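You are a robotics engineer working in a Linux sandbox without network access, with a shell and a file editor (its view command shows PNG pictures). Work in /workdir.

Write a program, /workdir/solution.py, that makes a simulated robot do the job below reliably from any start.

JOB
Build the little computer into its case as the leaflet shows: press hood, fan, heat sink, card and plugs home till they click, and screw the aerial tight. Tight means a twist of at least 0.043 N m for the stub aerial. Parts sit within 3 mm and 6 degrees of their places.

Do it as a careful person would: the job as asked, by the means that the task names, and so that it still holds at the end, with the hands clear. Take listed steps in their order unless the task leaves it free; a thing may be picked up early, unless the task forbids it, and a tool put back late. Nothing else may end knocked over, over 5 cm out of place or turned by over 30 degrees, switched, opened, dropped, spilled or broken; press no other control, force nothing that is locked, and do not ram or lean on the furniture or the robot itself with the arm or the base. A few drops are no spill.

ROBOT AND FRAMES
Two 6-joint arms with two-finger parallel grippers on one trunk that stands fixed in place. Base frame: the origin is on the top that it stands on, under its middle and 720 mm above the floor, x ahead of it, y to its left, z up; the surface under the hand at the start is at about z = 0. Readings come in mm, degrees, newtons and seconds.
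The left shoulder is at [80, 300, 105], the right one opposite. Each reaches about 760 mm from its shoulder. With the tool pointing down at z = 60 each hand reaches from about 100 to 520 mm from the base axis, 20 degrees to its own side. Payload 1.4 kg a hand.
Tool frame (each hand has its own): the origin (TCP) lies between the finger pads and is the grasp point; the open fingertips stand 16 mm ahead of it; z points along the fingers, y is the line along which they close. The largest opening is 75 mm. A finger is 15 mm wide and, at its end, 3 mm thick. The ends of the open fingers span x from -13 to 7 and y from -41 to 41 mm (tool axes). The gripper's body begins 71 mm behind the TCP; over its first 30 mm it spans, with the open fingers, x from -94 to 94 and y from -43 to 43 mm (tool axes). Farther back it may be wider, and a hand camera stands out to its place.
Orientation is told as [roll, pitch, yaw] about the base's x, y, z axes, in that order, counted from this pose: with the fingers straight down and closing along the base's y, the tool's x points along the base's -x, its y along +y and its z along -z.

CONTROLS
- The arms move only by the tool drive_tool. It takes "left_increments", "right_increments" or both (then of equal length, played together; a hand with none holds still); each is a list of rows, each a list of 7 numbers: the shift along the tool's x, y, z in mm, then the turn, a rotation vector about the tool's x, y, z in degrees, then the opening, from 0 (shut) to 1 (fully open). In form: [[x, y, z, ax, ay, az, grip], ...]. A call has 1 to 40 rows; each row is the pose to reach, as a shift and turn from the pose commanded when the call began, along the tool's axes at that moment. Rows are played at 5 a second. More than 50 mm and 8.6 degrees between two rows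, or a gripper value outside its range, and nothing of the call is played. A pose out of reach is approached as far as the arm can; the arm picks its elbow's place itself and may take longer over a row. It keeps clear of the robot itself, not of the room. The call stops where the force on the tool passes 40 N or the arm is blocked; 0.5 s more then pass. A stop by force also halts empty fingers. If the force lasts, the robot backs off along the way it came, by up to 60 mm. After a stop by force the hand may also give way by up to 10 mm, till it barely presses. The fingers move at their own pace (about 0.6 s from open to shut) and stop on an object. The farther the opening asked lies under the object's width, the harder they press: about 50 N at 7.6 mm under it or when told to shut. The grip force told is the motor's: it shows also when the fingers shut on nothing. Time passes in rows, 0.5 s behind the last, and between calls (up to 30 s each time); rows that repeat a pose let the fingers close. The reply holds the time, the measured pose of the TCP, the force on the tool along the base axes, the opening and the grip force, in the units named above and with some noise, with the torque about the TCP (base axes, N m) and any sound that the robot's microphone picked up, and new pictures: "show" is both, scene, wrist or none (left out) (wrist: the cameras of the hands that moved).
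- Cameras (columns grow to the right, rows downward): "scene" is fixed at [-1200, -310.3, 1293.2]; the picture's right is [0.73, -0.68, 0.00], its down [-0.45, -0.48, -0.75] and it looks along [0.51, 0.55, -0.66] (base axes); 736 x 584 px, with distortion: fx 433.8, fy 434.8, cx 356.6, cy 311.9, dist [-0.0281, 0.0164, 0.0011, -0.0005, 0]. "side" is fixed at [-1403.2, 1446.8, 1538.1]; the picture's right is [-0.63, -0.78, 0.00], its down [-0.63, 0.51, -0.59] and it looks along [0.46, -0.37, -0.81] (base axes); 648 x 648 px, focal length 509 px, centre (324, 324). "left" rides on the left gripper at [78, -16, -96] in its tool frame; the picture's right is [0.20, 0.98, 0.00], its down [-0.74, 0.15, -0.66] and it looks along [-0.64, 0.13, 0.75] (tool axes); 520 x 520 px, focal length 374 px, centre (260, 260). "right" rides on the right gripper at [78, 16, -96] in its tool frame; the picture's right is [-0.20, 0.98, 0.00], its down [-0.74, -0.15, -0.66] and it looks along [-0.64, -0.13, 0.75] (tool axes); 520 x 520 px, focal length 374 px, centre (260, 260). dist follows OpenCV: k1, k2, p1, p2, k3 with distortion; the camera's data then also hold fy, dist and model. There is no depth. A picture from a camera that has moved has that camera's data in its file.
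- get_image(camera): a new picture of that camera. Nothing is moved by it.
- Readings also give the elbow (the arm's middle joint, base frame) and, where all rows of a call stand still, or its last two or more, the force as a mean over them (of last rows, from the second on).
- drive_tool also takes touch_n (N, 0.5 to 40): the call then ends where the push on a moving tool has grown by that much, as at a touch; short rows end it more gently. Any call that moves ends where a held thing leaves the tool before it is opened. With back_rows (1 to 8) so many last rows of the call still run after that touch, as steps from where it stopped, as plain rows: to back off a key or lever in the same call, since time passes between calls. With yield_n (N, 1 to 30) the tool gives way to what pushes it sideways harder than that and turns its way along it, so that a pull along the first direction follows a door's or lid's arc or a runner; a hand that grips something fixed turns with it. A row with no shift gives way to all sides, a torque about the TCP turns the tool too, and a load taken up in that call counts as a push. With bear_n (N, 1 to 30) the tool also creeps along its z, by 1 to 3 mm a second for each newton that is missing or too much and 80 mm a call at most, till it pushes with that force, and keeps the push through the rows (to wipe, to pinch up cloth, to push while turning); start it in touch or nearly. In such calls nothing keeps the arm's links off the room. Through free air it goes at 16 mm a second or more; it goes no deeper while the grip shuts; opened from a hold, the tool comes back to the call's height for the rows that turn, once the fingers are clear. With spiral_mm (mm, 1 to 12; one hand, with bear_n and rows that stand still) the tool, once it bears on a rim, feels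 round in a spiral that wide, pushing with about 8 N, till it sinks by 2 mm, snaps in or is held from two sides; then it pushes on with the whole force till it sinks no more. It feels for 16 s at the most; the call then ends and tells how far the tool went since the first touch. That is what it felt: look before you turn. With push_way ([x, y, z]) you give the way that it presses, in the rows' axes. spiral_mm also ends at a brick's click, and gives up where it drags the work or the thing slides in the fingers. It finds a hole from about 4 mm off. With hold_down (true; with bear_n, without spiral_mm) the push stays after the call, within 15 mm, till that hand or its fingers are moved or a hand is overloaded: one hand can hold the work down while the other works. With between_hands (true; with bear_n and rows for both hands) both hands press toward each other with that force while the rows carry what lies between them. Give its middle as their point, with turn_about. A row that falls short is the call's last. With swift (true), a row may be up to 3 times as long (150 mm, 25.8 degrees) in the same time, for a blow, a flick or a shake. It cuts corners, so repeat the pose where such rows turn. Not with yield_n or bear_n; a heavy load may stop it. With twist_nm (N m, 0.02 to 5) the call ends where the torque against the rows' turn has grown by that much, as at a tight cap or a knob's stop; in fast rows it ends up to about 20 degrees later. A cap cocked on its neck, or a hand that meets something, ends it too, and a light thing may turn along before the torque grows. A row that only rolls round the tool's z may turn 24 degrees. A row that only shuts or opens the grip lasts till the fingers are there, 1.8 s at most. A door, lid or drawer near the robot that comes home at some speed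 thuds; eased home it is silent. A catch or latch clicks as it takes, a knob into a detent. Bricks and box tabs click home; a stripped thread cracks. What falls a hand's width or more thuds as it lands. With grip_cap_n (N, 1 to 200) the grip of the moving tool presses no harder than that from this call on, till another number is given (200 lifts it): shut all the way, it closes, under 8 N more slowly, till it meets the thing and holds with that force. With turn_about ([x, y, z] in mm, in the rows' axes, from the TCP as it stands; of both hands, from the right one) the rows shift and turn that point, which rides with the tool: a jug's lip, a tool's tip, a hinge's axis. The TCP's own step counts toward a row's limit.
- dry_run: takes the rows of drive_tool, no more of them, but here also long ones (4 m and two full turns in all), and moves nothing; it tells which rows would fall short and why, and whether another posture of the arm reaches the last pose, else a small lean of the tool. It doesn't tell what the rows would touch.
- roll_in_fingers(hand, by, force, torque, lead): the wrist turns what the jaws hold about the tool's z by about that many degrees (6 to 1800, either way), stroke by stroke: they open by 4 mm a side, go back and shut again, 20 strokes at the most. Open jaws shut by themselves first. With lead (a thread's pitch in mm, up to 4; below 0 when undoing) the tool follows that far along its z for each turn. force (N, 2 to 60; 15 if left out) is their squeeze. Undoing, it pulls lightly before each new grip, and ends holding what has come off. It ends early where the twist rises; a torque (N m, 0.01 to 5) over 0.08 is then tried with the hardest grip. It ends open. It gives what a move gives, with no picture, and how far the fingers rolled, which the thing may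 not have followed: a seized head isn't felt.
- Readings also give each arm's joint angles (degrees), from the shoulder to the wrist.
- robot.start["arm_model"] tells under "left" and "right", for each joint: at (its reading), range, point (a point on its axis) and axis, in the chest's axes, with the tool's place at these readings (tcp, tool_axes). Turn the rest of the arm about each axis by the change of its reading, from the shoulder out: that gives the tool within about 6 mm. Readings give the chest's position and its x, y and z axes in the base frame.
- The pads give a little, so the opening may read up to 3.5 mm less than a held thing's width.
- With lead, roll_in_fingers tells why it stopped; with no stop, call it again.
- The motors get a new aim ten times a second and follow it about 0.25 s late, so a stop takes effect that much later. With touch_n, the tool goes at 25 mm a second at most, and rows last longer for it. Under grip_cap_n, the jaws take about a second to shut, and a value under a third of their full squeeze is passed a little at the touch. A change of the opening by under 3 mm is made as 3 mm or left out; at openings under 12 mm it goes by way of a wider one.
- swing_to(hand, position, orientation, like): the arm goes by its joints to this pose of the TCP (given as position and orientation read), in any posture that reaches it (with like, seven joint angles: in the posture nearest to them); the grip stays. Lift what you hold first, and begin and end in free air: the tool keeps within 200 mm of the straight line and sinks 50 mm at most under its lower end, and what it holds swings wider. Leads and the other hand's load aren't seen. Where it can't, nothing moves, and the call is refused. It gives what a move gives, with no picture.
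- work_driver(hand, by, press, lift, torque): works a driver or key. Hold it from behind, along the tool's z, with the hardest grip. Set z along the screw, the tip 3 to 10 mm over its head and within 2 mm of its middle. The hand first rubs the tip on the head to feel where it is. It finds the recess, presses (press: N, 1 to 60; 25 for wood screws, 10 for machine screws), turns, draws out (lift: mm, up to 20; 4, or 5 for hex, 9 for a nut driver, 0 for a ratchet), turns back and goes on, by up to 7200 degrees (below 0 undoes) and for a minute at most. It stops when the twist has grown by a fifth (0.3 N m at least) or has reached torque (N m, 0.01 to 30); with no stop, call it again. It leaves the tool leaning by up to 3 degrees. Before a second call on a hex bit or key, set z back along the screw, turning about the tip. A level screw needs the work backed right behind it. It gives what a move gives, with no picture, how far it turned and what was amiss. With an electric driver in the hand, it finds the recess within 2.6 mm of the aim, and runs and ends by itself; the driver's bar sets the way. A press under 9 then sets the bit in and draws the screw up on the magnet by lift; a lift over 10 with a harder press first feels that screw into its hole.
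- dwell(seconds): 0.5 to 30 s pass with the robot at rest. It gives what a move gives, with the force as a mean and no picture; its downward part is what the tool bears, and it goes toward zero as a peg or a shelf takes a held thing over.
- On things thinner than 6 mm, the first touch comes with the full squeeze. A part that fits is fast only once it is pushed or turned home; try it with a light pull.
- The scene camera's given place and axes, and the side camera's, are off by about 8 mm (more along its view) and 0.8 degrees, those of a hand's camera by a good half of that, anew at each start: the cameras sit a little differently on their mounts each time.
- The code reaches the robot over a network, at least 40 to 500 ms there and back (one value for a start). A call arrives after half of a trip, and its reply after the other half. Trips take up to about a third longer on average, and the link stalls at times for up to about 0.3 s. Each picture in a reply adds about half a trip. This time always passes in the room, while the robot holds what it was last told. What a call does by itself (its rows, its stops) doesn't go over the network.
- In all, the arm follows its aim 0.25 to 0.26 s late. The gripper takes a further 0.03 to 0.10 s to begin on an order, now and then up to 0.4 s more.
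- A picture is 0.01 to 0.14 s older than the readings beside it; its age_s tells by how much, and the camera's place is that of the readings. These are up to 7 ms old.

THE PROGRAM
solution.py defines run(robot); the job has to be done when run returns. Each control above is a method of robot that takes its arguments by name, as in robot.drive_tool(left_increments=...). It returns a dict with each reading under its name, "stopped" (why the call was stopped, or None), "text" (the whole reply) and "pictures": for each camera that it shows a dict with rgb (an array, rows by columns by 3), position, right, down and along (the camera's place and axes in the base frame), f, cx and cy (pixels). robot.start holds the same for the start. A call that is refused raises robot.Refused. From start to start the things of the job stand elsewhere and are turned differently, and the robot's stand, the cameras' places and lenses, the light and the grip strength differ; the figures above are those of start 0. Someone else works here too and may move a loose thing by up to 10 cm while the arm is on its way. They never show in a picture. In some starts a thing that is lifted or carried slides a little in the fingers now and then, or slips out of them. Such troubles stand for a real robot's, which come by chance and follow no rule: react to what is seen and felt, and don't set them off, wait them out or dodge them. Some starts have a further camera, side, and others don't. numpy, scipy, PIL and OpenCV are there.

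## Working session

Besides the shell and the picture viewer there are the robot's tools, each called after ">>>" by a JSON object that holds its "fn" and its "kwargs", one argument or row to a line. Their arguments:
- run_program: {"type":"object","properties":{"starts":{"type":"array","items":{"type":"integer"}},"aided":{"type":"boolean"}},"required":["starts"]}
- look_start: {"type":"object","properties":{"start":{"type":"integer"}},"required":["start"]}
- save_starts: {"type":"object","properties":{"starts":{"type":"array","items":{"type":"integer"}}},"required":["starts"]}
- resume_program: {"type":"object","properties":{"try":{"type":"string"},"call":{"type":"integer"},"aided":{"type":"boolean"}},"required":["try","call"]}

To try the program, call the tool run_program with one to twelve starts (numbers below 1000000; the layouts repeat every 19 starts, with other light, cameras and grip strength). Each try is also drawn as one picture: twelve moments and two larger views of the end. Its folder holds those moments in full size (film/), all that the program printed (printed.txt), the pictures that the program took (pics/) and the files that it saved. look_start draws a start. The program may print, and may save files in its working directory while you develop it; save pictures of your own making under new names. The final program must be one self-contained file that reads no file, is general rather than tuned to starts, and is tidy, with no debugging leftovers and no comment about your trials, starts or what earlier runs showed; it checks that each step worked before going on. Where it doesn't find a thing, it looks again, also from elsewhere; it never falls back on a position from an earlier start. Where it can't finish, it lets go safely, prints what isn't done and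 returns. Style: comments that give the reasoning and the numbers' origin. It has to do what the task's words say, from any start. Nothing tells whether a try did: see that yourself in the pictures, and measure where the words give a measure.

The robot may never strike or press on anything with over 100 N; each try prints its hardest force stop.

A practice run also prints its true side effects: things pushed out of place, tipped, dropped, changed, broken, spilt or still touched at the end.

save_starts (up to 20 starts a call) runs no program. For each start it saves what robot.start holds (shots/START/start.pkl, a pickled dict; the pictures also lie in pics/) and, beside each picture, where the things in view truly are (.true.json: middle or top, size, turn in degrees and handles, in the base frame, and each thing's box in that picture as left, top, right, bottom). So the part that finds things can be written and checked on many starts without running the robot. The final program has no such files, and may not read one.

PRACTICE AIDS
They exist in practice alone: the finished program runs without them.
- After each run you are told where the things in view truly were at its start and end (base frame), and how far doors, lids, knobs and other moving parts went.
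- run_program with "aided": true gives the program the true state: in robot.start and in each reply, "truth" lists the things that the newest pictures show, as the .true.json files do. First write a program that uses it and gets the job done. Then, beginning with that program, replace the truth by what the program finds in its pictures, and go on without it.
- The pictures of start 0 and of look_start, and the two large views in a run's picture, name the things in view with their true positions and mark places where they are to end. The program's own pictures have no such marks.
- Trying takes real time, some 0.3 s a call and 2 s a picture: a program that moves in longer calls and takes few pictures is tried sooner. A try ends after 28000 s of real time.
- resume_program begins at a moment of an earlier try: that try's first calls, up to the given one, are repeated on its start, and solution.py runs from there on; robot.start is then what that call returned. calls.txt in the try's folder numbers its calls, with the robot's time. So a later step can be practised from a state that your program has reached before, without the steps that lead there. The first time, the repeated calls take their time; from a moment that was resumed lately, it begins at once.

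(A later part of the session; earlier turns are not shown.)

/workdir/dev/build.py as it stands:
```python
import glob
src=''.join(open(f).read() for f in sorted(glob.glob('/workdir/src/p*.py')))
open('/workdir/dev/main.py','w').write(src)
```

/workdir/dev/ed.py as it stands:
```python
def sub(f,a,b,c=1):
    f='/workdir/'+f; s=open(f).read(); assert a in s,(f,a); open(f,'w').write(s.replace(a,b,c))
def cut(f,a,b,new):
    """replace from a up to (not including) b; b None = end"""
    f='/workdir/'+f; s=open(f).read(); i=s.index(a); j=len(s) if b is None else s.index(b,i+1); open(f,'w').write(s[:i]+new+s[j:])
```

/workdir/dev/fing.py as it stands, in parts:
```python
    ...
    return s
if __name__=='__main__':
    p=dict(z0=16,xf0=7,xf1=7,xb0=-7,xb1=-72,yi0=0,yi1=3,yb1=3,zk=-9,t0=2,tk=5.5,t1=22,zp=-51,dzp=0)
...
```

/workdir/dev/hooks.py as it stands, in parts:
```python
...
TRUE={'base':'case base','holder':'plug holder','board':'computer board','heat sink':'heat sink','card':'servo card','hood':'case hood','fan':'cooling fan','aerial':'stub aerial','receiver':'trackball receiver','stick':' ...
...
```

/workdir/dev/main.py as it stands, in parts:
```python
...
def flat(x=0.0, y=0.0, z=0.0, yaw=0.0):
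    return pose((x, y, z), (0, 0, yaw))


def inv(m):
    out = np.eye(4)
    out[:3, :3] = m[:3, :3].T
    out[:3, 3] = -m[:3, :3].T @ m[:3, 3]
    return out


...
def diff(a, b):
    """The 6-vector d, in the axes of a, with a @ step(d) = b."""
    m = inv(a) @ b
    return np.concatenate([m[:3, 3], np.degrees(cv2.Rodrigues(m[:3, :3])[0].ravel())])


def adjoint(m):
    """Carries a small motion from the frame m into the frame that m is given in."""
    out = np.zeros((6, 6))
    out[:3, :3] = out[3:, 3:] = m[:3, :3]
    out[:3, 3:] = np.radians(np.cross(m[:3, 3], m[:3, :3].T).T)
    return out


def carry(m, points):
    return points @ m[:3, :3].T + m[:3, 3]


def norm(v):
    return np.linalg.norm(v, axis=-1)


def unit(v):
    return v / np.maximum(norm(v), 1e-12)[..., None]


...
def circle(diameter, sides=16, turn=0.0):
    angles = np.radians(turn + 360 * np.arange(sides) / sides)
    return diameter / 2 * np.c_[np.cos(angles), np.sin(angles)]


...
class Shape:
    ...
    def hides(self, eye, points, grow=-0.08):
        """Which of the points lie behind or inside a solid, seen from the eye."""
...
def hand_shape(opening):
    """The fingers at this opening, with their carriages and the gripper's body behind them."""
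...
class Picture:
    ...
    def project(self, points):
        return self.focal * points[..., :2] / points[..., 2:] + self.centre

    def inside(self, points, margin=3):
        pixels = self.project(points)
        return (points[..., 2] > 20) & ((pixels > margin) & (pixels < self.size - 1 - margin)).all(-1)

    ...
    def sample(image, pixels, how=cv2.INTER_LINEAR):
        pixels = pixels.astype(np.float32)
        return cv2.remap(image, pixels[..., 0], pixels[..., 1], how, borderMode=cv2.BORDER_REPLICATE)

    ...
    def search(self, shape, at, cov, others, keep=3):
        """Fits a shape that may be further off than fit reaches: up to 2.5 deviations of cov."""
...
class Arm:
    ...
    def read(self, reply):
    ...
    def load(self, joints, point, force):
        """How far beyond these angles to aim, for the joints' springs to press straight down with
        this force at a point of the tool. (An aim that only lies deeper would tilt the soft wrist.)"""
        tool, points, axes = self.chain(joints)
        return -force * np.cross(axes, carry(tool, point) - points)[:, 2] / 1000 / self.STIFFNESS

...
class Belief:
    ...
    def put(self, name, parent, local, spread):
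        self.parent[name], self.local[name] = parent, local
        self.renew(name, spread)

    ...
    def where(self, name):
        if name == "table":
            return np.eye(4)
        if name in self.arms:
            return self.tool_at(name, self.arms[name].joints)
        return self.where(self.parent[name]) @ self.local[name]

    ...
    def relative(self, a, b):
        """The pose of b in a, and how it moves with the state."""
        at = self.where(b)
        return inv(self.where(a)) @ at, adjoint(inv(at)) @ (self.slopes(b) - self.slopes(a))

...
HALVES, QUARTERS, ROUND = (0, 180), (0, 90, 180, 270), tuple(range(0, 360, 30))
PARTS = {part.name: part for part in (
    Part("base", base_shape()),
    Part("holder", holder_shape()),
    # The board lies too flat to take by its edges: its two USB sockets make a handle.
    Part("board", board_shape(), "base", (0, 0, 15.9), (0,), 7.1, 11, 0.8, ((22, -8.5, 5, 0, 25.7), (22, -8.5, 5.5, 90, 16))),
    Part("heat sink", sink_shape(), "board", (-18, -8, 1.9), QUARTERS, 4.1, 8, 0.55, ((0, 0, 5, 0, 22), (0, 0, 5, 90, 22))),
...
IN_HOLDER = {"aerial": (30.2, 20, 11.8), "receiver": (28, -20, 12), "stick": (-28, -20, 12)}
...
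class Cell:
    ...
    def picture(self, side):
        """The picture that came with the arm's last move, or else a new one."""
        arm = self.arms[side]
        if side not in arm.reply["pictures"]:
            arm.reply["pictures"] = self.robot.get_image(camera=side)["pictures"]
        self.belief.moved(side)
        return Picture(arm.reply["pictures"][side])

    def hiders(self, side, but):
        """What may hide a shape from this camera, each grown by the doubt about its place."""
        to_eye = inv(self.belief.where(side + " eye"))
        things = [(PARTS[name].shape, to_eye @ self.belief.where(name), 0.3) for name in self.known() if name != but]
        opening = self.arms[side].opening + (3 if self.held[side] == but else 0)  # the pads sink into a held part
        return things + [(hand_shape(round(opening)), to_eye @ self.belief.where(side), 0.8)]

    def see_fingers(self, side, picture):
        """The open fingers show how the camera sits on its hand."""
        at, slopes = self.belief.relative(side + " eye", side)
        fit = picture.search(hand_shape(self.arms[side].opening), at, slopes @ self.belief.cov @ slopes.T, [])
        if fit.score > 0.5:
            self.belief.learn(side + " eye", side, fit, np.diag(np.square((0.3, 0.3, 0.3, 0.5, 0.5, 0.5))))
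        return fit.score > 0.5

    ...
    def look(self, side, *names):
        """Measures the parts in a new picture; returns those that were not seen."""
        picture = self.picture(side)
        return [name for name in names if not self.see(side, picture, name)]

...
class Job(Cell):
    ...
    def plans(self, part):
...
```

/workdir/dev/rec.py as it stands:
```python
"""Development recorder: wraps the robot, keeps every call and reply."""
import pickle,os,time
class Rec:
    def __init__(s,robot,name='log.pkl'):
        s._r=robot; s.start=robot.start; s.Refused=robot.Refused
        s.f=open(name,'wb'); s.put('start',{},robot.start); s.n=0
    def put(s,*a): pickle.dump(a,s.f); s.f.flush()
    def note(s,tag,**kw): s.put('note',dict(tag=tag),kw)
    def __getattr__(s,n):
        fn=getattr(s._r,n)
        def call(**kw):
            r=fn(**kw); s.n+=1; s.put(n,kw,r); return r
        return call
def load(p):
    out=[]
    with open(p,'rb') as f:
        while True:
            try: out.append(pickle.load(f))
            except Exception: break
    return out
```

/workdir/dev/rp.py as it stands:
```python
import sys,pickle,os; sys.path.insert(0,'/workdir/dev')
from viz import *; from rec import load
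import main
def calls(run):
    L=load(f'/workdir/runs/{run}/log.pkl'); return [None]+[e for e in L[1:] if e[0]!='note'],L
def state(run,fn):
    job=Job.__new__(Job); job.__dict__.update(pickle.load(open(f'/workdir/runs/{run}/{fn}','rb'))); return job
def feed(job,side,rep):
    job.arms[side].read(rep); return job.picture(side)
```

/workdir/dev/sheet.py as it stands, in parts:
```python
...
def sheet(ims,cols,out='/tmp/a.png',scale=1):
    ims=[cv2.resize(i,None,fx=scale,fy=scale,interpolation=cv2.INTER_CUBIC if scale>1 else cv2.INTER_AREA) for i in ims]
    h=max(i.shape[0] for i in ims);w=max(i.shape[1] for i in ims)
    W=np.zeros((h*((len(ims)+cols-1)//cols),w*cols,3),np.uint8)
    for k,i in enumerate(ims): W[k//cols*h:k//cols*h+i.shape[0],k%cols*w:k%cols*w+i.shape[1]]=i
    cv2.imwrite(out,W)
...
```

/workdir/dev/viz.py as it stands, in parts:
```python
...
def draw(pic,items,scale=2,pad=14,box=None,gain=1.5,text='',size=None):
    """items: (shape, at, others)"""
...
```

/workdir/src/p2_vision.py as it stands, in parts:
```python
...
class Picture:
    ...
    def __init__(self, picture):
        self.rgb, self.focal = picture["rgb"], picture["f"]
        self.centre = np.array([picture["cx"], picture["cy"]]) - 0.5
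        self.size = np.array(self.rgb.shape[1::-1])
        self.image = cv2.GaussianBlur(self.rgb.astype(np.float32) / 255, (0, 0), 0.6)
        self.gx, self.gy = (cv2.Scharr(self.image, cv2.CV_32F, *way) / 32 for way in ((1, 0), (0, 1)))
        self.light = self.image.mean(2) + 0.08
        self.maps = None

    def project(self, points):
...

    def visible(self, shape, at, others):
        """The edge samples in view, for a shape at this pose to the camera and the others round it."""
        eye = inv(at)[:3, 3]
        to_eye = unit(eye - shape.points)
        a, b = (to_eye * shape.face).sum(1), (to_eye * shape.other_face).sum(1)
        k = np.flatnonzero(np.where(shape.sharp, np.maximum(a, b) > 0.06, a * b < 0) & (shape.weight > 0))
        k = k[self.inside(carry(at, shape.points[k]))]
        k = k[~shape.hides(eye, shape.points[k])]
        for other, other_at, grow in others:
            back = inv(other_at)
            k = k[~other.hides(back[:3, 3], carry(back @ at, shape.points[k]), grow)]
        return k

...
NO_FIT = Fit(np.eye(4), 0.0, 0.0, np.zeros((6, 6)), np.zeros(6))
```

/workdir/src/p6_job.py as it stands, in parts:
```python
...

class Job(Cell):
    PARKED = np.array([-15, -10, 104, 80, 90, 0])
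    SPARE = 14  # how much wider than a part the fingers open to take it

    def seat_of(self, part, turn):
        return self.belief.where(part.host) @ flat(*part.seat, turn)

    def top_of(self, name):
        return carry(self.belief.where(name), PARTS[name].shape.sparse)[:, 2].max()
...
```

```bash
cd /workdir
cd dev; cat > _t.py <<'E'
from rp import *
import glob
out={}
for run in sorted(glob.glob('/workdir/runs/0*_start*')):
    if not os.path.exists(run+'/log.pkl'): continue
    L=load(run+'/log.pkl')
    idx=[i for i,e in enumerate(L) if e[0]=='note' and e[1]['tag']=='survey']
    if len(idx)<6: continue
    s=int(run.split('start')[1]); truth={}
    for e in L[:idx[-1]+1]:
        if e[0]!='note':
            for t in e[2].get('truth') or []: truth[t['name']+('' if t['name'] not in('small dish','leaflet','key cap','key switch') else str(np.round(t['centre'][:2])))]=t
    out[os.path.basename(run)]=dict(start=L[0][2],views=[(L[i][2]['side'],L[i-1][2]) for i in idx],truth=truth)
    print(os.path.basename(run),s%19,len(truth),[list(v[1]['pictures']) for v in out[os.path.basename(run)]['views']][:1],end='; ')
os.makedirs('surveys',exist_ok=True)
for k,v in out.items(): pickle.dump(v,open(f'surveys/{k}.pkl','wb'))
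E
python _t.py; echo; cat lay.txt | head -24
```

```text
008_start13 13 18 [['left']]; 008_start15 15 23 [['left']]; 008_start2 2 20 [['left']]; 008_start4 4 20 [['left']]; 008_start6 6 20 [['left']]; 008_start9 9 20 [['left']]; 010_start15 15 23 [['left']]; 010_start2 2 20 [['left']]; 010_start4 4 20 [['left']]; 011_start0 0 19 [['left']]; 011_start15 15 23 [['left']]; 011_start2 2 20 [['left']]; 011_start4 4 20 [['left']]; 015_start19 0 20 [['left']]; 015_start21 2 19 [['left']]; 015_start23 4 20 [['left']]; 015_start24 5 24 [['left']]; 015_start28 9 19 [['left']]; 015_start30 11 21 [['left']]; 
== start 0 ['scene', 'right', 'left', 'side'] [398.1, 294.8, 106.8] [398.3, -294.3, 124.9] [-0.0, 0.0, 105.0]
   case base              [347.0, 18.0, 12.0] [150.0, 100.0, 23.0] -91.0 0 [0.0, 23.0] 
   computer board         [77.0, 140.0, 9.0] [88.0, 56.0, 17.0] 129.0 0 [0.0, 17.0] 
   heat sink              [415.0, 247.0, 9.0] [22.0, 22.0, 18.0] -121.0 0 [0.0, 18.0] 
   servo card             [214.0, 29.0, 13.0] [33.0, 8.0, 25.0] 20.0 0 [0.0, 25.0] 
   case hood              [297.0, 203.0, 22.0] [118.0, 59.0, 44.0] 93.0 0 [0.0, 44.0] 
   cooling fan            [159.0, -54.0, 8.0] [34.0, 34.0, 15.0] -70.0 0 [0.0, 15.0] 
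   stub aerial            [311.0, -218.0, 58.0] [12.0, 12.0, 92.0] -99.0 0 [12.0, 104.0] 
   trackball receiver     [272.0, -209.0, 37.0] [18.0, 8.0, 49.0] -99.0 0 [12.0, 61.0] 
   memory stick           [281.0, -154.0, 41.0] [18.0, 8.0, 57.0] -99.0 0 [12.0, 69.0] 
   wrist rest             [307.0, 430.0, 12.0] [120.0, 38.0, 24.0] 0.0 0 [0.0, 24.0] 
   plug holder            [296.0, -185.0, 11.0] [110.0, 80.0, 22.0] -99.0 0 [0.0, 22.0] 
   small dish             [232.0, 345.0, 11.0] [66.0, 66.0, 22.0] -90.0 0 [0.0, 22.0] 
   trackball ball         [221.0, -330.0, 25.0] [40.0, 40.0, 40.0] 10.0 0 [5.0, 45.0] 
   small dish             [221.0, -330.0, 11.0] [66.0, 66.0, 22.0] -92.0 0 [0.0, 22.0] 
   leaflet                [533.0, -109.0, 118.0] [420.0, 235.0, 236.0] -90.0 0 [0.0, 236.0] 
   key cap                [347.0, 520.0, 8.0] [26.0, 26.0, 15.0] -90.0 0 [0.0, 15.0] 
== start 1 ['scene', 'right', 'left', 'side'] [397.6, 293.6, 117.7] [397.8, -294.6, 125.0] [0.0, -0.1, 105.2]
   case base              [288.0, -62.0, 12.0] [150.0, 100.0, 23.0] -103.0 0 [0.0, 23.0] 
   computer board         [90.0, 26.0, 9.0] [88.0, 56.0, 17.0] -87.0 0 [0.0, 17.0] 
   heat sink              [249.0, 114.0, 9.0] [22.0, 22.0, 18.0] 117.0 0 [0.0, 18.0] 
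   servo card             [148.0, -135.0, 13.0] [33.0, 8.0, 25.0] 64.0 0 [0.0, 25.0] 
   case hood              [355.0, 101.0, 22.0] [118.0, 59.0, 44.0] 152.0 0 [0.0, 44.0] 
   cooling fan            [166.0, -46.0, 8.0] [34.0, 34.0, 15.0] -168.0 0 [0.0, 15.0] 
```

```bash
cd /workdir/dev; cat > _t.py <<'E'
from rp import *
d=pickle.load(open('surveys/015_start24.pkl','rb'))
class R: start=d['start']
job=Job(R)
ims=[]; top=np.zeros((700,1500,3),np.float32); cnt=np.zeros((700,1500))
X,Y=np.meshgrid(620-np.arange(700.),750-np.arange(1500.),indexing='ij'); P=np.stack([X,Y,0*X],-1)
for side,rep in d['views']:
    pic=feed(job,side,rep); ims.append(pic.rgb[::-1,::-1,::-1].copy())
    pts=carry(inv(job.belief.where(side+' eye')),P); ok=pic.inside(pts)
    top+=pic.sample(pic.image,pic.project(pts))*ok[...,None]; cnt+=ok
    print(side,job.belief.where(side+' eye')[:3,3],job.belief.where(side+' eye')[:3,2],job.belief.where(side)[:3,3])
sheet(ims,3,scale=.9)
a=cv2.imread('/tmp/a.png'); t=(255*top/np.maximum(cnt,1)[...,None]).astype(np.uint8)[...,::-1].copy()
import glob,json
for s in range(19):
    seen=set()
    for f in glob.glob(f'/workdir/shots/{s}/pics/*.true.json'):
        j=json.load(open(f)); j=j['things'] if isinstance(j,dict) and 'things' in j else j
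        for th in j:
            if th['name'] in ('case base','computer board','heat sink','servo card','case hood','cooling fan','plug holder'): cv2.circle(t,(int(750-th['centre'][1]),int(620-th['centre'][0])),3,(0,0,255),-1)
cv2.imwrite('/tmp/a.png',np.vstack([a,t[:,48:48+a.shape[1]]]))
E
python _t.py
```

```text
left [307.29 346.49 371.76] [ 0.04  0.21 -0.98] [315.55 371.07 249.48]
left [268.24 162.43 381.66] [ 0.19  0.08 -0.98] [292.43 169.69 259.24]
left [108.7   59.   381.27] [ 0.2  -0.08 -0.98] [132.4   46.69 259.16]
right [ 306.95 -345.48  374.83] [ 0.05 -0.23 -0.97] [ 315.54 -372.05  252.15]
right [ 266.86 -160.41  377.2 ] [ 0.19 -0.1  -0.98] [ 290.56 -170.6   254.05]
right [111.44 -56.96 377.4 ] [ 0.21  0.06 -0.98] [136.15 -46.94 254.44]
```

View /tmp/a.png

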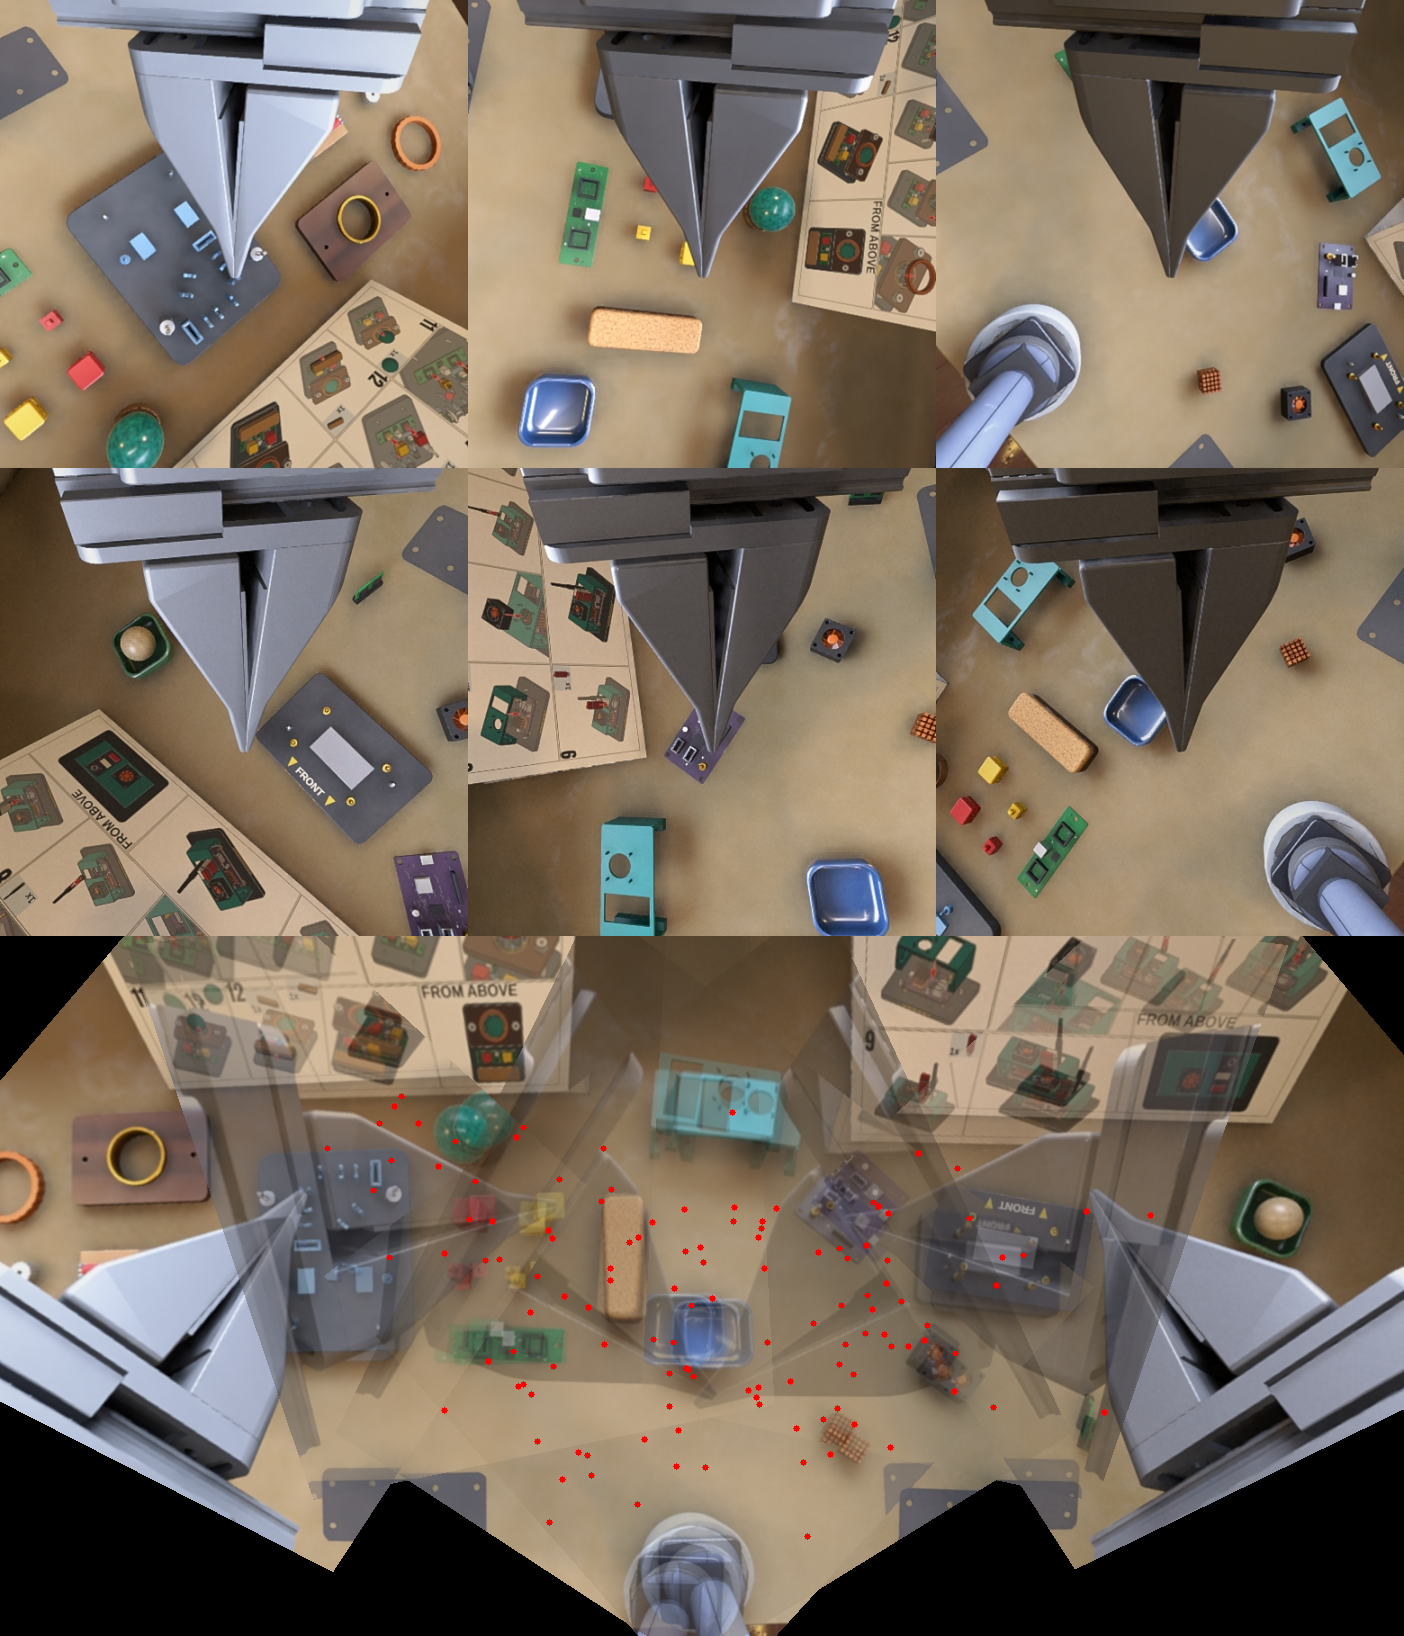

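```bash
cd /workdir/dev; cat > sv.py <<'E'
from rp import *
from hooks import TRUE
import glob
def surveys(pat='*'):
    for f in sorted(glob.glob(f'/workdir/dev/surveys/{pat}.pkl')):
        d=pickle.load(open(f,'rb'))
        class R: start=d['start']
        d['name']=os.path.basename(f)[:-4]; d['R']=R
        d['true']={n:flat(*d['truth'][TRUE[n]]['centre'][:2],0 if n not in IN_HOLDER else 12,d['truth'][TRUE[n]]['yaw']) for n in PARTS if TRUE[n] in d['truth']}
        yield d
E
cat > _t.py <<'E'
from sv import *
crops={n:[] for n in PARTS}
for d in surveys():
    if d['name'][:3]=='010': continue
    job=Job(d['R']); best={}
    for side,rep in d['views']:
        pic=feed(job,side,rep); eye=inv(job.belief.where(side+' eye'))
        for n,at in d['true'].items():
            sh=PARTS[n].shape; p=carry(eye@at,sh.middle)
            if not pic.inside(carry(eye@at,sh.sparse),10).all(): continue
            hand=inv(job.belief.where(side))@at
            if hand_shape(0).hides(job.belief.local[side+' eye'][:3,3],carry(hand,sh.sparse),3).any(): continue
            uv=pic.project(p); r=max(sh.radius*1.1,36)*374/p[2]
            M=np.array([[r/45,0,uv[0]-r],[0,r/45,uv[1]-r]])
            best.setdefault(n,[]).append(cv2.warpAffine(pic.rgb,M,(90,90),flags=cv2.WARP_INVERSE_MAP|cv2.INTER_CUBIC)[...,::-1])
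    for n in PARTS: crops[n].append(best.get(n,[np.zeros((90,90,3),np.uint8)])[0])
ims=[c for n in PARTS if n not in('aerial','receiver') for c in crops[n]]
sheet(ims,len(crops['base']))
E
python _t.py
```

```text
(no output)
```

View /tmp/a.png

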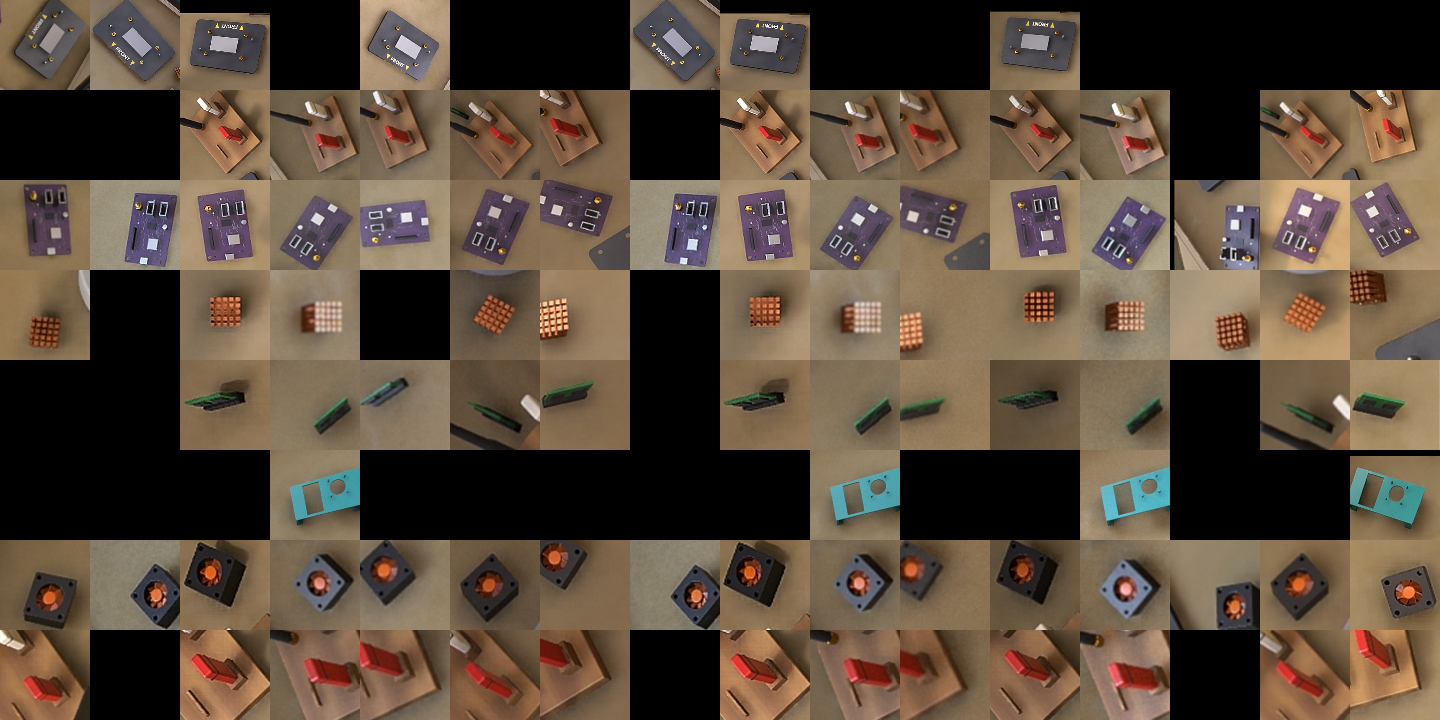

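```bash
cd /workdir/dev; cat > _t.py <<'E'
from rp import *
import glob
rng=np.random.default_rng(0)
def U(*b): return np.stack([rng.uniform(b[2*i],b[2*i+1],200) for i in range(3)],1)
S={'base':U(-70,70,-30,45,10,10),'board':U(-42,42,-26,26,1.9,1.9),'hood':U(-55,55,-27,27,37.8,37.8),'heat sink':U(-10,10,-10,10,17,17),'fan':U(-6,6,-6,6,13,13),'card':U(-15,15,0,0,22,24.8),'holder':U(-50,50,-35,35,11.8,11.8),'stick':U(-7,7,0,0,30,55)}
out={n:[] for n in S}; tabs=[]
for run in sorted(glob.glob('/workdir/runs/01[15]_start*')+glob.glob('/workdir/runs/008_start*')):
    L=load(run+'/log.pkl'); on=False; cnt=0
    for i,e in enumerate(L):
        if e[0]=='note' and e[1]['tag']=='survey':
            rgb=L[i-1][2]['pictures'][e[2]['side']]; pic=Picture(rgb); on=True
            lg=np.log(pic.image+.03); f=np.stack([lg[...,0]-lg[...,1],lg[...,2]-lg[...,1],lg.mean(2)],-1)
            t=np.median(f[:260].reshape(-1,3),0); tabs.append(t); f=f-t
        elif e[0]=='note' and on and e[2]['score']>.55:
            for n,at in [(e[2]['name'],e[2]['at'])]+([('stick',e[2]['at']@flat(*IN_HOLDER['stick']))] if e[2]['name']=='holder' else []):
                p=carry(at,S[n]); p=p[pic.inside(p)]; uv=pic.project(p); uv=uv[uv[:,1]<230]
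                if len(uv)>60: out[n].append(np.median(pic.sample(f,uv[None])[0],0))
        elif e[0]!='note': on=False
print('table',np.percentile(tabs,[0,10,50,90,100],0).T)
for n in out: print(n,len(out[n]),np.percentile(out[n],[0,10,50,90,100],0).T.tolist().__repr__()[:0],*np.percentile(out[n],[0,10,50,90,100],0).T)
E
python _t.py
```

```text
table [[ 0.05  0.1   0.15  0.2   0.25]
 [-0.4  -0.32 -0.23 -0.16 -0.13]
 [-1.44 -1.07 -0.76 -0.54 -0.35]]
base 32  [-0.15 -0.14 -0.12 -0.1  -0.07] [0.16 0.21 0.3  0.33 0.33] [-0.54 -0.41 -0.3  -0.1   0.  ]
board 17  [-0.06 -0.02  0.06  0.12  0.12] [0.38 0.4  0.47 0.55 0.56] [-0.45 -0.42 -0.3  -0.2  -0.1 ]
hood 18  [-0.99 -0.93 -0.78 -0.62 -0.61] [0.24 0.24 0.27 0.29 0.3 ] [-0.12 -0.09  0.09  0.21  0.32]
heat sink 4  [0.19 0.23 0.33 0.41 0.44] [-0.17 -0.15 -0.08 -0.03 -0.01] [-0.44 -0.41 -0.21  0.03  0.06]
fan 24  [0.45 0.48 0.54 0.6  0.62] [-0.63 -0.53 -0.37 -0.21 -0.18] [-0.47 -0.41 -0.22 -0.1   0.01]
card 17  [-0.83 -0.76 -0.61 -0.31 -0.11] [-0.28 -0.2  -0.09  0.15  0.26] [-0.54 -0.47 -0.33  0.24  0.31]
holder 26  [0.09 0.11 0.14 0.16 0.2 ] [-0.16 -0.09 -0.06  0.01  0.03] [-0.2  -0.11 -0.02  0.02  0.23]
stick 26  [0.37 0.72 0.95 1.07 1.11] [-0.21 -0.16  0.08  0.19  0.26] [-0.97 -0.9  -0.31 -0.03  0.27]
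```

```bash
cd /workdir/dev; cat > feas.py <<'E'
from rp import *
from hooks import TRUE
import glob,json,re
def layout(s):
    txt=open('/workdir/dev/lay.txt').read().split('== start ')[s+1]; out={}
    for n,t in TRUE.items():
        m=re.search(t+r' +\[(.*?)\] \[.*?\] (\S+)',txt)
        if m: c=[float(x) for x in m[1].split(',')]; out[n]=(c[0],c[1],float(m[2]))
    return out
def make(s):
    class R: start=pickle.load(open(f'/workdir/shots/{s}/start.pkl','rb'))
    job=Job(R); lay=layout(s)
    for a in job.arms.values(): a.joints=job.PARKED.astype(float)
    for n in PARTS:
        if n in IN_HOLDER: job.belief.put(n,'holder',flat(*IN_HOLDER[n]),[1]*6)
        else: job.belief.put(n,'table',flat(*lay[n][:2],0,lay[n][2]),[1]*6)
    return job,lay
if __name__=='__main__':
  for s in range(19):
    try: job,lay=make(s)
    except KeyError as e: print(s,'missing',e); continue
    line=f'{s:2d} base{lay["base"]} '
    for n,part in PARTS.items():
        if not part.host: continue
        p=job.plans(part)
        line+=f' {n[:4]}:'+(f'{p[0].side[0]}{p[0].merit:.0f}' if p else f'NONE{lay[n] if n in lay else lay["holder"]}')
        job.belief.put(n,part.host,flat(*part.seat,p[0].turn if p else 0),[1]*6); job.seated.add(n)
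    print(line)
E
python feas.py
```

```text
 0 base(347.0, 18.0, -91.0)  boar:l11 heat:l12 card:l17 hood:l16 fan:l13 aeri:r14 rece:r1 stic:r10
 1 base(288.0, -62.0, -103.0)  boar:r7 heat:l12 card:r17 hood:NONE(355.0, 101.0, 152.0) fan:r13 aeri:r18 rece:r9 stic:r11
 2 base(305.0, 17.0, -1.0)  boar:l15 heat:r12 card:r13 hood:l18 fan:r10 aeri:r13 rece:l8 stic:l12
3 missing 'heat sink'
 4 base(152.0, -57.0, 107.0)  boar:l16 heat:l12 card:l17 hood:l18 fan:l13 aeri:r18 rece:r17 stic:r18
5 missing 'holder'
 6 base(288.0, 92.0, 6.0)  boar:l16 heat:l12 card:l17 hood:l18 fan:l13 aeri:r10 rece:l2 stic:r10
 7 base(276.0, 92.0, -173.0)  boar:r12 heat:l12 card:l17 hood:l-0 fan:r8 aeri:r14 rece:r8 stic:l10
8 missing 'card'
9 missing 'card'
10 base(251.0, 11.0, 171.0)  boar:l15 heat:l12 card:r13 hood:l18 fan:l13 aeri:r18 rece:r15 stic:r12
11 missing 'holder'
12 base(183.0, 33.0, 178.0)  boar:r12 heat:l12 card:r7 hood:l18 fan:l13 aeri:r18 rece:r16 stic:r12
13 base(260.0, 138.0, -93.0)  boar:r15 heat:r6 card:l10 hood:l18 fan:l13 aeri:l18 rece:r10 stic:r10
14 missing 'heat sink'
15 missing 'holder'
16 base(309.0, 2.0, -72.0)  boar:l16 heat:l12 card:r16 hood:NONE(396.0, 311.0, -173.0) fan:r13 aeri:r14 rece:r1 stic:l13
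17 base(319.0, 64.0, -94.0)  boar:l16 heat:l12 card:l17 hood:NONE(460.0, 301.0, -168.0) fan:l13 aeri:r12 rece:r4 stic:r10
18 base(258.0, -10.0, -174.0)  boar:l15 heat:r12 card:r17 hood:l12 fan:r13 aeri:r18 rece:r17 stic:r15
```

```bash
cd /workdir; grep -v '^   see' runs/015_start24/verbose.txt | tail -8 | cut -c1-420; cat > src/p5_find.py <<'E'


# ---------------------------------------------------------------------------------------------
# Finding things. Colours are given as Picture.tint gives them: a mean, and how widely it varies.

TABLE = (0, 0, 0), (0.06, 0.08, 0.7)
GREY = (-0.12, 0.29, -0.3), (0.07, 0.1, 0.45)
DARK = (-0.12, 0.27, -0.6), (0.12, 0.15, 0.6)
YELLOW = (-0.05, -0.4, 0.3), (0.1, 0.25, 0.5)
PURPLE = (0.06, 0.48, -0.3), (0.12, 0.13, 0.5)
TEAL = (-0.78, 0.27, 0), (0.25, 0.11, 0.7)
COPPER = (0.38, -0.1, -0.1), (0.18, 0.15, 0.6)
ORANGE = (0.55, -0.37, -0.1), (0.17, 0.23, 0.6)
GREEN = (-0.62, -0.08, -0.3), (0.28, 0.22, 0.7)
RED = (0.97, 0.08, -0.3), (0.23, 0.23, 0.7)
WOOD = (0.15, -0.06, 0), (0.07, 0.09, 0.5)


def dots(xs, ys):
    return np.array(list(itertools.product(xs, ys)), float)


def rim(width, depth):
    return np.delete(dots((-width / 2, 0, width / 2), (-depth / 2, 0, depth / 2)), 4, 0)


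# How each thing looks from above: a colour, a height, and where at that height it shows.
PATTERNS = {
    "base": ((GREY, 10, rim(128, 62)), (YELLOW, 10, dots((-26.3, 26.3), [-38.5])), (TABLE, 0, rim(175, 125))),
    "holder": ((RED, 66, dots((-33, -23), [-20])), (WOOD, 12, rim(92, 62)), (TABLE, 0, rim(135, 105))),
    "board": ((PURPLE, 2, rim(74, 46)), (TABLE, 0, rim(108, 76))),
    "heat sink": ((COPPER, 16, dots((-6, 0, 6), (-6, 0, 6))), (TABLE, 6, circle(56, 8))),
    "card": ((GREEN, 23, dots((-12, -4, 4, 12), [0])), (DARK, 10, dots((-8, 8), [0])), (TABLE, 12, rim(60, 44))),
    "hood": ((TEAL, 38, np.r_[dots((-50, 3, 50), (-22, 0, 22)), dots((-35, -18), [18])]), (TABLE, 25, rim(150, 100))),
    "fan": ((ORANGE, 13, circle(9, 4)), (DARK, 15, rim(27, 27)), (TABLE, 6, circle(70, 8))),
}


class Finder(Cell):
    GRID = 2.5  # of the search for a pattern

    def __init__(self, robot):
        super().__init__(robot)
        self.merits, self.views = {}, []

    def match_pattern(self, side, picture, name, z):
        """Where a thing's pattern fits best, if it stands at this height, and how well (0 to 1)."""
        eye = self.belief.where(side + " eye")
        centre = eye[:2, 3] - eye[:2, 2] * eye[2, 3] / eye[2, 2]
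        steps, pad = self.GRID * np.arange(-170, 171), 46
        places = centre + np.stack(np.meshgrid(steps, steps, indexing="ij"), -1)
        size, layers, best = len(steps) - 2 * pad, [], (0.0, None)
        for colour, height, points in PATTERNS[name]:
            seen = carry(inv(eye), np.dstack([places, np.full(places.shape[:2], z + height)]))
            layers.append((picture.sample(picture.likeness(colour), picture.project(seen)) * picture.inside(seen), points))
        for yaw in range(0, 360 // len(PARTS[name].turns), 10):
            total = 1
            for layer, points in layers:
                shifts = np.round(points @ flat(yaw=yaw)[:2, :2].T / self.GRID).astype(int) + pad
                total = total * sum(layer[i:i + size, j:j + size] for i, j in shifts) / len(points)
            i, j = np.unravel_index(total.argmax(), total.shape)
            if total[i, j] > best[0]:
                best = total[i, j], flat(*places[i + pad, j + pad], z, yaw)
        return best[0] ** (1 / len(layers)), best[1]

    def sight(self, side, picture, name, z=0.0):
        """Looks for a thing anywhere in the picture: by colour first, then by its edges."""
        likeness, guess = self.match_pattern(side, picture, name, z)
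        if likeness < 0.3:
            return likeness, NO_FIT
        at, slopes = self.belief.relative(side + " eye", "table")
        slopes = adjoint(inv(guess)) @ slopes
        # The guess lies on the right ray whatever the camera's error: only distance and tilt are in doubt.
        ray = np.r_[unit(inv(at @ guess)[:3, 3]), 0, 0, 0]
        doubt = slopes @ self.belief.cov @ slopes.T
        cov = np.diag(np.r_[16, 16, 0.1, doubt[3, 3], doubt[4, 4], (900 / PARTS[name].shape.radius) ** 2 / 9]) + 1.5 * doubt[2, 2] * np.outer(ray, ray)
        hand = self.hiders(side, name)[-1:]
        turns = HALVES if name in ("hood", "board") else (0,)
        fits = [picture.search(PARTS[name].shape, at @ guess @ flat(yaw=turn), cov, hand) for turn in turns]
        return likeness, max(fits, key=lambda fit: fit.score)
E
cat > dev/_e.py <<'E'
from ed import *
sub('src/p2_vision.py','        self.maps = None\n','        self.maps, self.colours = None, {}\n')
sub('src/p2_vision.py','    def visible(self','''    @functools.cached_property
    def tint(self):
        """The logarithms of red to green, of blue to green and of brightness, less the table's,
        which takes out the camera's colour cast. The table is the commonest colour near its tan."""
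        logs = np.log(self.image + 0.03)
        tint = np.dstack([logs[..., 0] - logs[..., 1], logs[..., 2] - logs[..., 1], logs.mean(2)])
        some, table = tint[::4, ::4].reshape(-1, 3), np.array([0.16, -0.26, 0])
        for width in (0.12, 0.08, 0.05, 0.05):
            table = np.average(some, 0, np.exp(-0.5 * (norm((some - table)[:, :2]) / width) ** 2) + 1e-12)
        return tint - table.astype(np.float32)

    def likeness(self, colour):
        """How like the colour each pixel is, or one within two pixels of it (0 to 1)."""
        if colour not in self.colours:
            mean, spread = np.array(colour, np.float32)
            self.colours[colour] = cv2.dilate(np.exp(-0.5 * (((self.tint - mean) / spread) ** 2).sum(2)), np.ones((4, 4)))
        return self.colours[colour]

    def visible(self''')
sub('src/p6_job.py','class Job(Cell)','class Job(Finder)')
E
cd dev; python _e.py; python build.py; cat > _t.py <<'E'
from sv import *
import time
res={n:[] for n in PATTERNS}; t0=time.time()
for d in surveys():
    if d['name'][:3]=='010': continue
    job=Job(d['R'])
    for side in job.arms: job.see_fingers(side,job.picture(side))
    for v,(side,rep) in enumerate(d['views']):
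        pic=feed(job,side,rep)
        for n in PATTERNS:
            c,fit=job.sight(side,pic,n)
            if fit.score:
                w=job.belief.where(side+' eye')@fit.at; e=diff(d['true'][n],w) if n in d['true'] else np.full(6,99.)
                per=360/len(PARTS[n].turns); dy=(np.degrees(np.arctan2(w[1,0],w[0,0])-np.arctan2(*d['true'].get(n,w)[1::-1,0]))+per/2)%per-per/2
                res[n].append((d['name'],v,norm(e[:2])<55,abs(dy)<12,c,fit.score,fit.pixels))
print(time.time()-t0)
pickle.dump(res,open('/tmp/res.pkl','wb'))
for n,r in res.items():
    T=np.array([x[4:] for x in r if x[2] and x[3]]); F=np.array([x[4:] for x in r if not x[2]]).reshape(-1,3)
    best={}
    for x in r:
        if x[2] and x[3]: best[x[0]]=max(best.get(x[0],(0,0)),(round(x[5],2),round(float(x[4]),2)))
    print(n,'true',len(T),'starts',len(best),'worst best',sorted(best.values())[:4],'wrong yaw',[(x[0],x[1],round(float(x[4]),2),round(x[5],2)) for x in r if x[2] and not x[3]][:6])
    print('    false',len(F),F[np.argsort(-F[:,0]*F[:,1])][:6].round(2).tolist())
E
python _t.py
```

```text
   [37 drive_tool t=90.3] None ["right hand out of reach, approached as far as the arm can: row 3 (row 3: the arm would meet the robot's body; short by 6.0 mm and 1.0 degrees)"]
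trouble the right arm was stopped: out of reach
refind card [144.0, -402.0, 13.0]
PART card [('right', 4.7, 0, 13.5), ('right', 4.7, 180, 13.5), ('right', 4.7, 180, 12.8), ('right', 4.7, 0, 12.8)] 0.3
  hover [  0.34  -0.86 -42.05  -0.27  -0.15  -0.05] [-0.43  0.02  1.11 -1.48 -0.14  0.05]
   [40 drive_tool t=93.5] None ["right hand out of reach, approached as far as the arm can: row 3 (row 3: the arm would meet the robot's body; short by 8.0 mm and 3.0 degrees)"]
trouble the right arm was stopped: out of reach
trouble the right arm was stopped: out of reach
95.6242687702179
base true 42 starts 16 worst best [(0.68, 0.69), (0.73, 0.82), (0.73, 0.88), (0.77, 0.7)] wrong yaw [('011_start2', 5, 0.65, 0.38), ('011_start4', 5, 0.62, 0.07), ('015_start23', 5, 0.58, 0.09)]
    false 46 [[0.44, 0.28, 87.84], [0.53, 0.21, 750.9], [0.55, 0.17, 1259.6], [0.57, 0.16, 1430.68], [0.44, 0.17, 846.2], [0.47, 0.15, 433.78]]
holder true 27 starts 13 worst best [(0.58, 0.82), (0.67, 0.94), (0.68, 0.84), (0.69, 0.6)] wrong yaw [('008_start13', 5, 0.52, 0.05)]
    false 54 [[0.56, 0.32, 288.23], [0.57, 0.26, 406.88], [0.66, 0.2, 644.35], [0.58, 0.22, 464.63], [0.57, 0.22, 639.89], [0.39, 0.3, 368.2]]
board true 35 starts 16 worst best [(0.58, 0.89), (0.68, 0.8), (0.68, 0.88), (0.69, 0.94)] wrong yaw [('008_start13', 1, 0.42, 0.08), ('008_start15', 4, 0.44, 0.05), ('008_start6', 0, 0.56, 0.51), ('008_start6', 2, 0.61, 0.09), ('011_start0', 5, 0.73, 0.13), ('015_start19', 5, 0.74, 0.21)]
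    false 29 [[0.46, 0.25, 1169.51], [0.3, 0.36, 26.08], [0.33, 0.3, 1276.67], [0.45, 0.21, 1328.18], [0.32, 0.28, 1317.59], [0.32, 0.26, 354.77]]
heat sink true 32 starts 16 worst best [(0.37, 0.96), (0.39, 0.93), (0.39, 0.96), (0.47, 0.92)] wrong yaw []
    false 60 [[0.75, 0.29, 546.38], [0.85, 0.23, 672.51], [0.74, 0.26, 665.58], [0.78, 0.23, 661.52], [0.78, 0.23, 568.41], [0.78, 0.22, 411.69]]
card true 38 starts 14 worst best [(0.48, 0.68), (0.5, 0.72), (0.51, 0.92), (0.52, 0.91)] wrong yaw [('008_start15', 3, 0.58, 0.45)]
    false 50 [[0.86, 0.38, 282.29], [0.82, 0.39, 285.74], [0.84, 0.38, 287.95], [0.91, 0.35, 320.05], [0.88, 0.34, 326.34], [0.56, 0.45, 297.17]]
hood true 28 starts 16 worst best [(0.67, 0.8), (0.72, 0.75), (0.74, 0.78), (0.75, 0.93)] wrong yaw [('008_start15', 1, 0.73, 0.24), ('008_start4', 1, 0.52, 0.55), ('008_start9', 5, 0.63, 0.18), ('011_start0', 1, 0.74, 0.25), ('011_start15', 1, 0.73, 0.24), ('011_start4', 1, 0.52, 0.26)]
    false 14 [[0.42, 0.43, 1490.04], [0.37, 0.41, 1469.98], [0.63, 0.23, 765.42], [0.33, 0.43, 1271.26], [0.33, 0.39, 1430.42], [0.31, 0.41, 1275.91]]
fan true 46 starts 16 worst best [(0.79, 0.9), (0.8, 0.59), (0.8, 0.91), (0.82, 0.97)] wrong yaw []
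    false 28 [[0.4, 0.66, 299.28], [0.44, 0.6, 298.26], [0.49, 0.31, 234.14], [0.49, 0.31, 206.41], [0.43, 0.35, 291.52], [0.33, 0.42, 278.35]]
```

```bash
cd /workdir/dev; cat > fits.py <<'E'
from rp import *
import glob
def fits(names,pat='015_*',near=260):
    """yields run, call, picture, name, at, score, others, held"""
    for run in sorted(glob.glob('/workdir/runs/'+pat)):
        L=load(run+'/log.pkl')
        class R: start=L[0][2]
        job=Job(R); n=0; mounts=None
        st=sorted(glob.glob(run+'/state*'))
        if not st: continue
        mounts=pickle.load(open(st[-1],'rb'))['belief'].local
        for i,e in enumerate(L[1:],1):
            if e[0]!='note':
                n+=1; rep=e[2]
                if 'left_opening' in rep: last=rep
            elif e[1]['tag']=='fit' and e[2]['name'] in names and e[2]['score']>.2 and norm(e[2]['at'][:3,3])<near:
                side=e[2]['side']; op=last[side+'_opening']; held=last[side+'_finger_force']>10
                yield os.path.basename(run),n,Picture(rep['pictures'][side]),e[2]['name'],e[2]['at'],e[2]['score'],[(hand_shape(round(op+3*held)),inv(mounts[side+' eye']),.8)],held
E
cat > _t.py <<'E'
from fits import *
ims=[]
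for names in (['heat sink'],['card'],['stick','receiver']):
    seen=set(); row=[]
    for run,n,pic,name,at,sc,oth,held in fits(names):
        if held and (run,name) not in seen and len(row)<5:
            seen.add((run,name)); row.append(draw(pic,[(PARTS[name].shape,at,oth)],size=330,pad=8,text=f'{run[4:]} {n} {sc:.2f}'))
    ims+=row+[row[0]*0]*(5-len(row))
sheet(ims,5)
E
python _t.py
```

```text
(no output)
```

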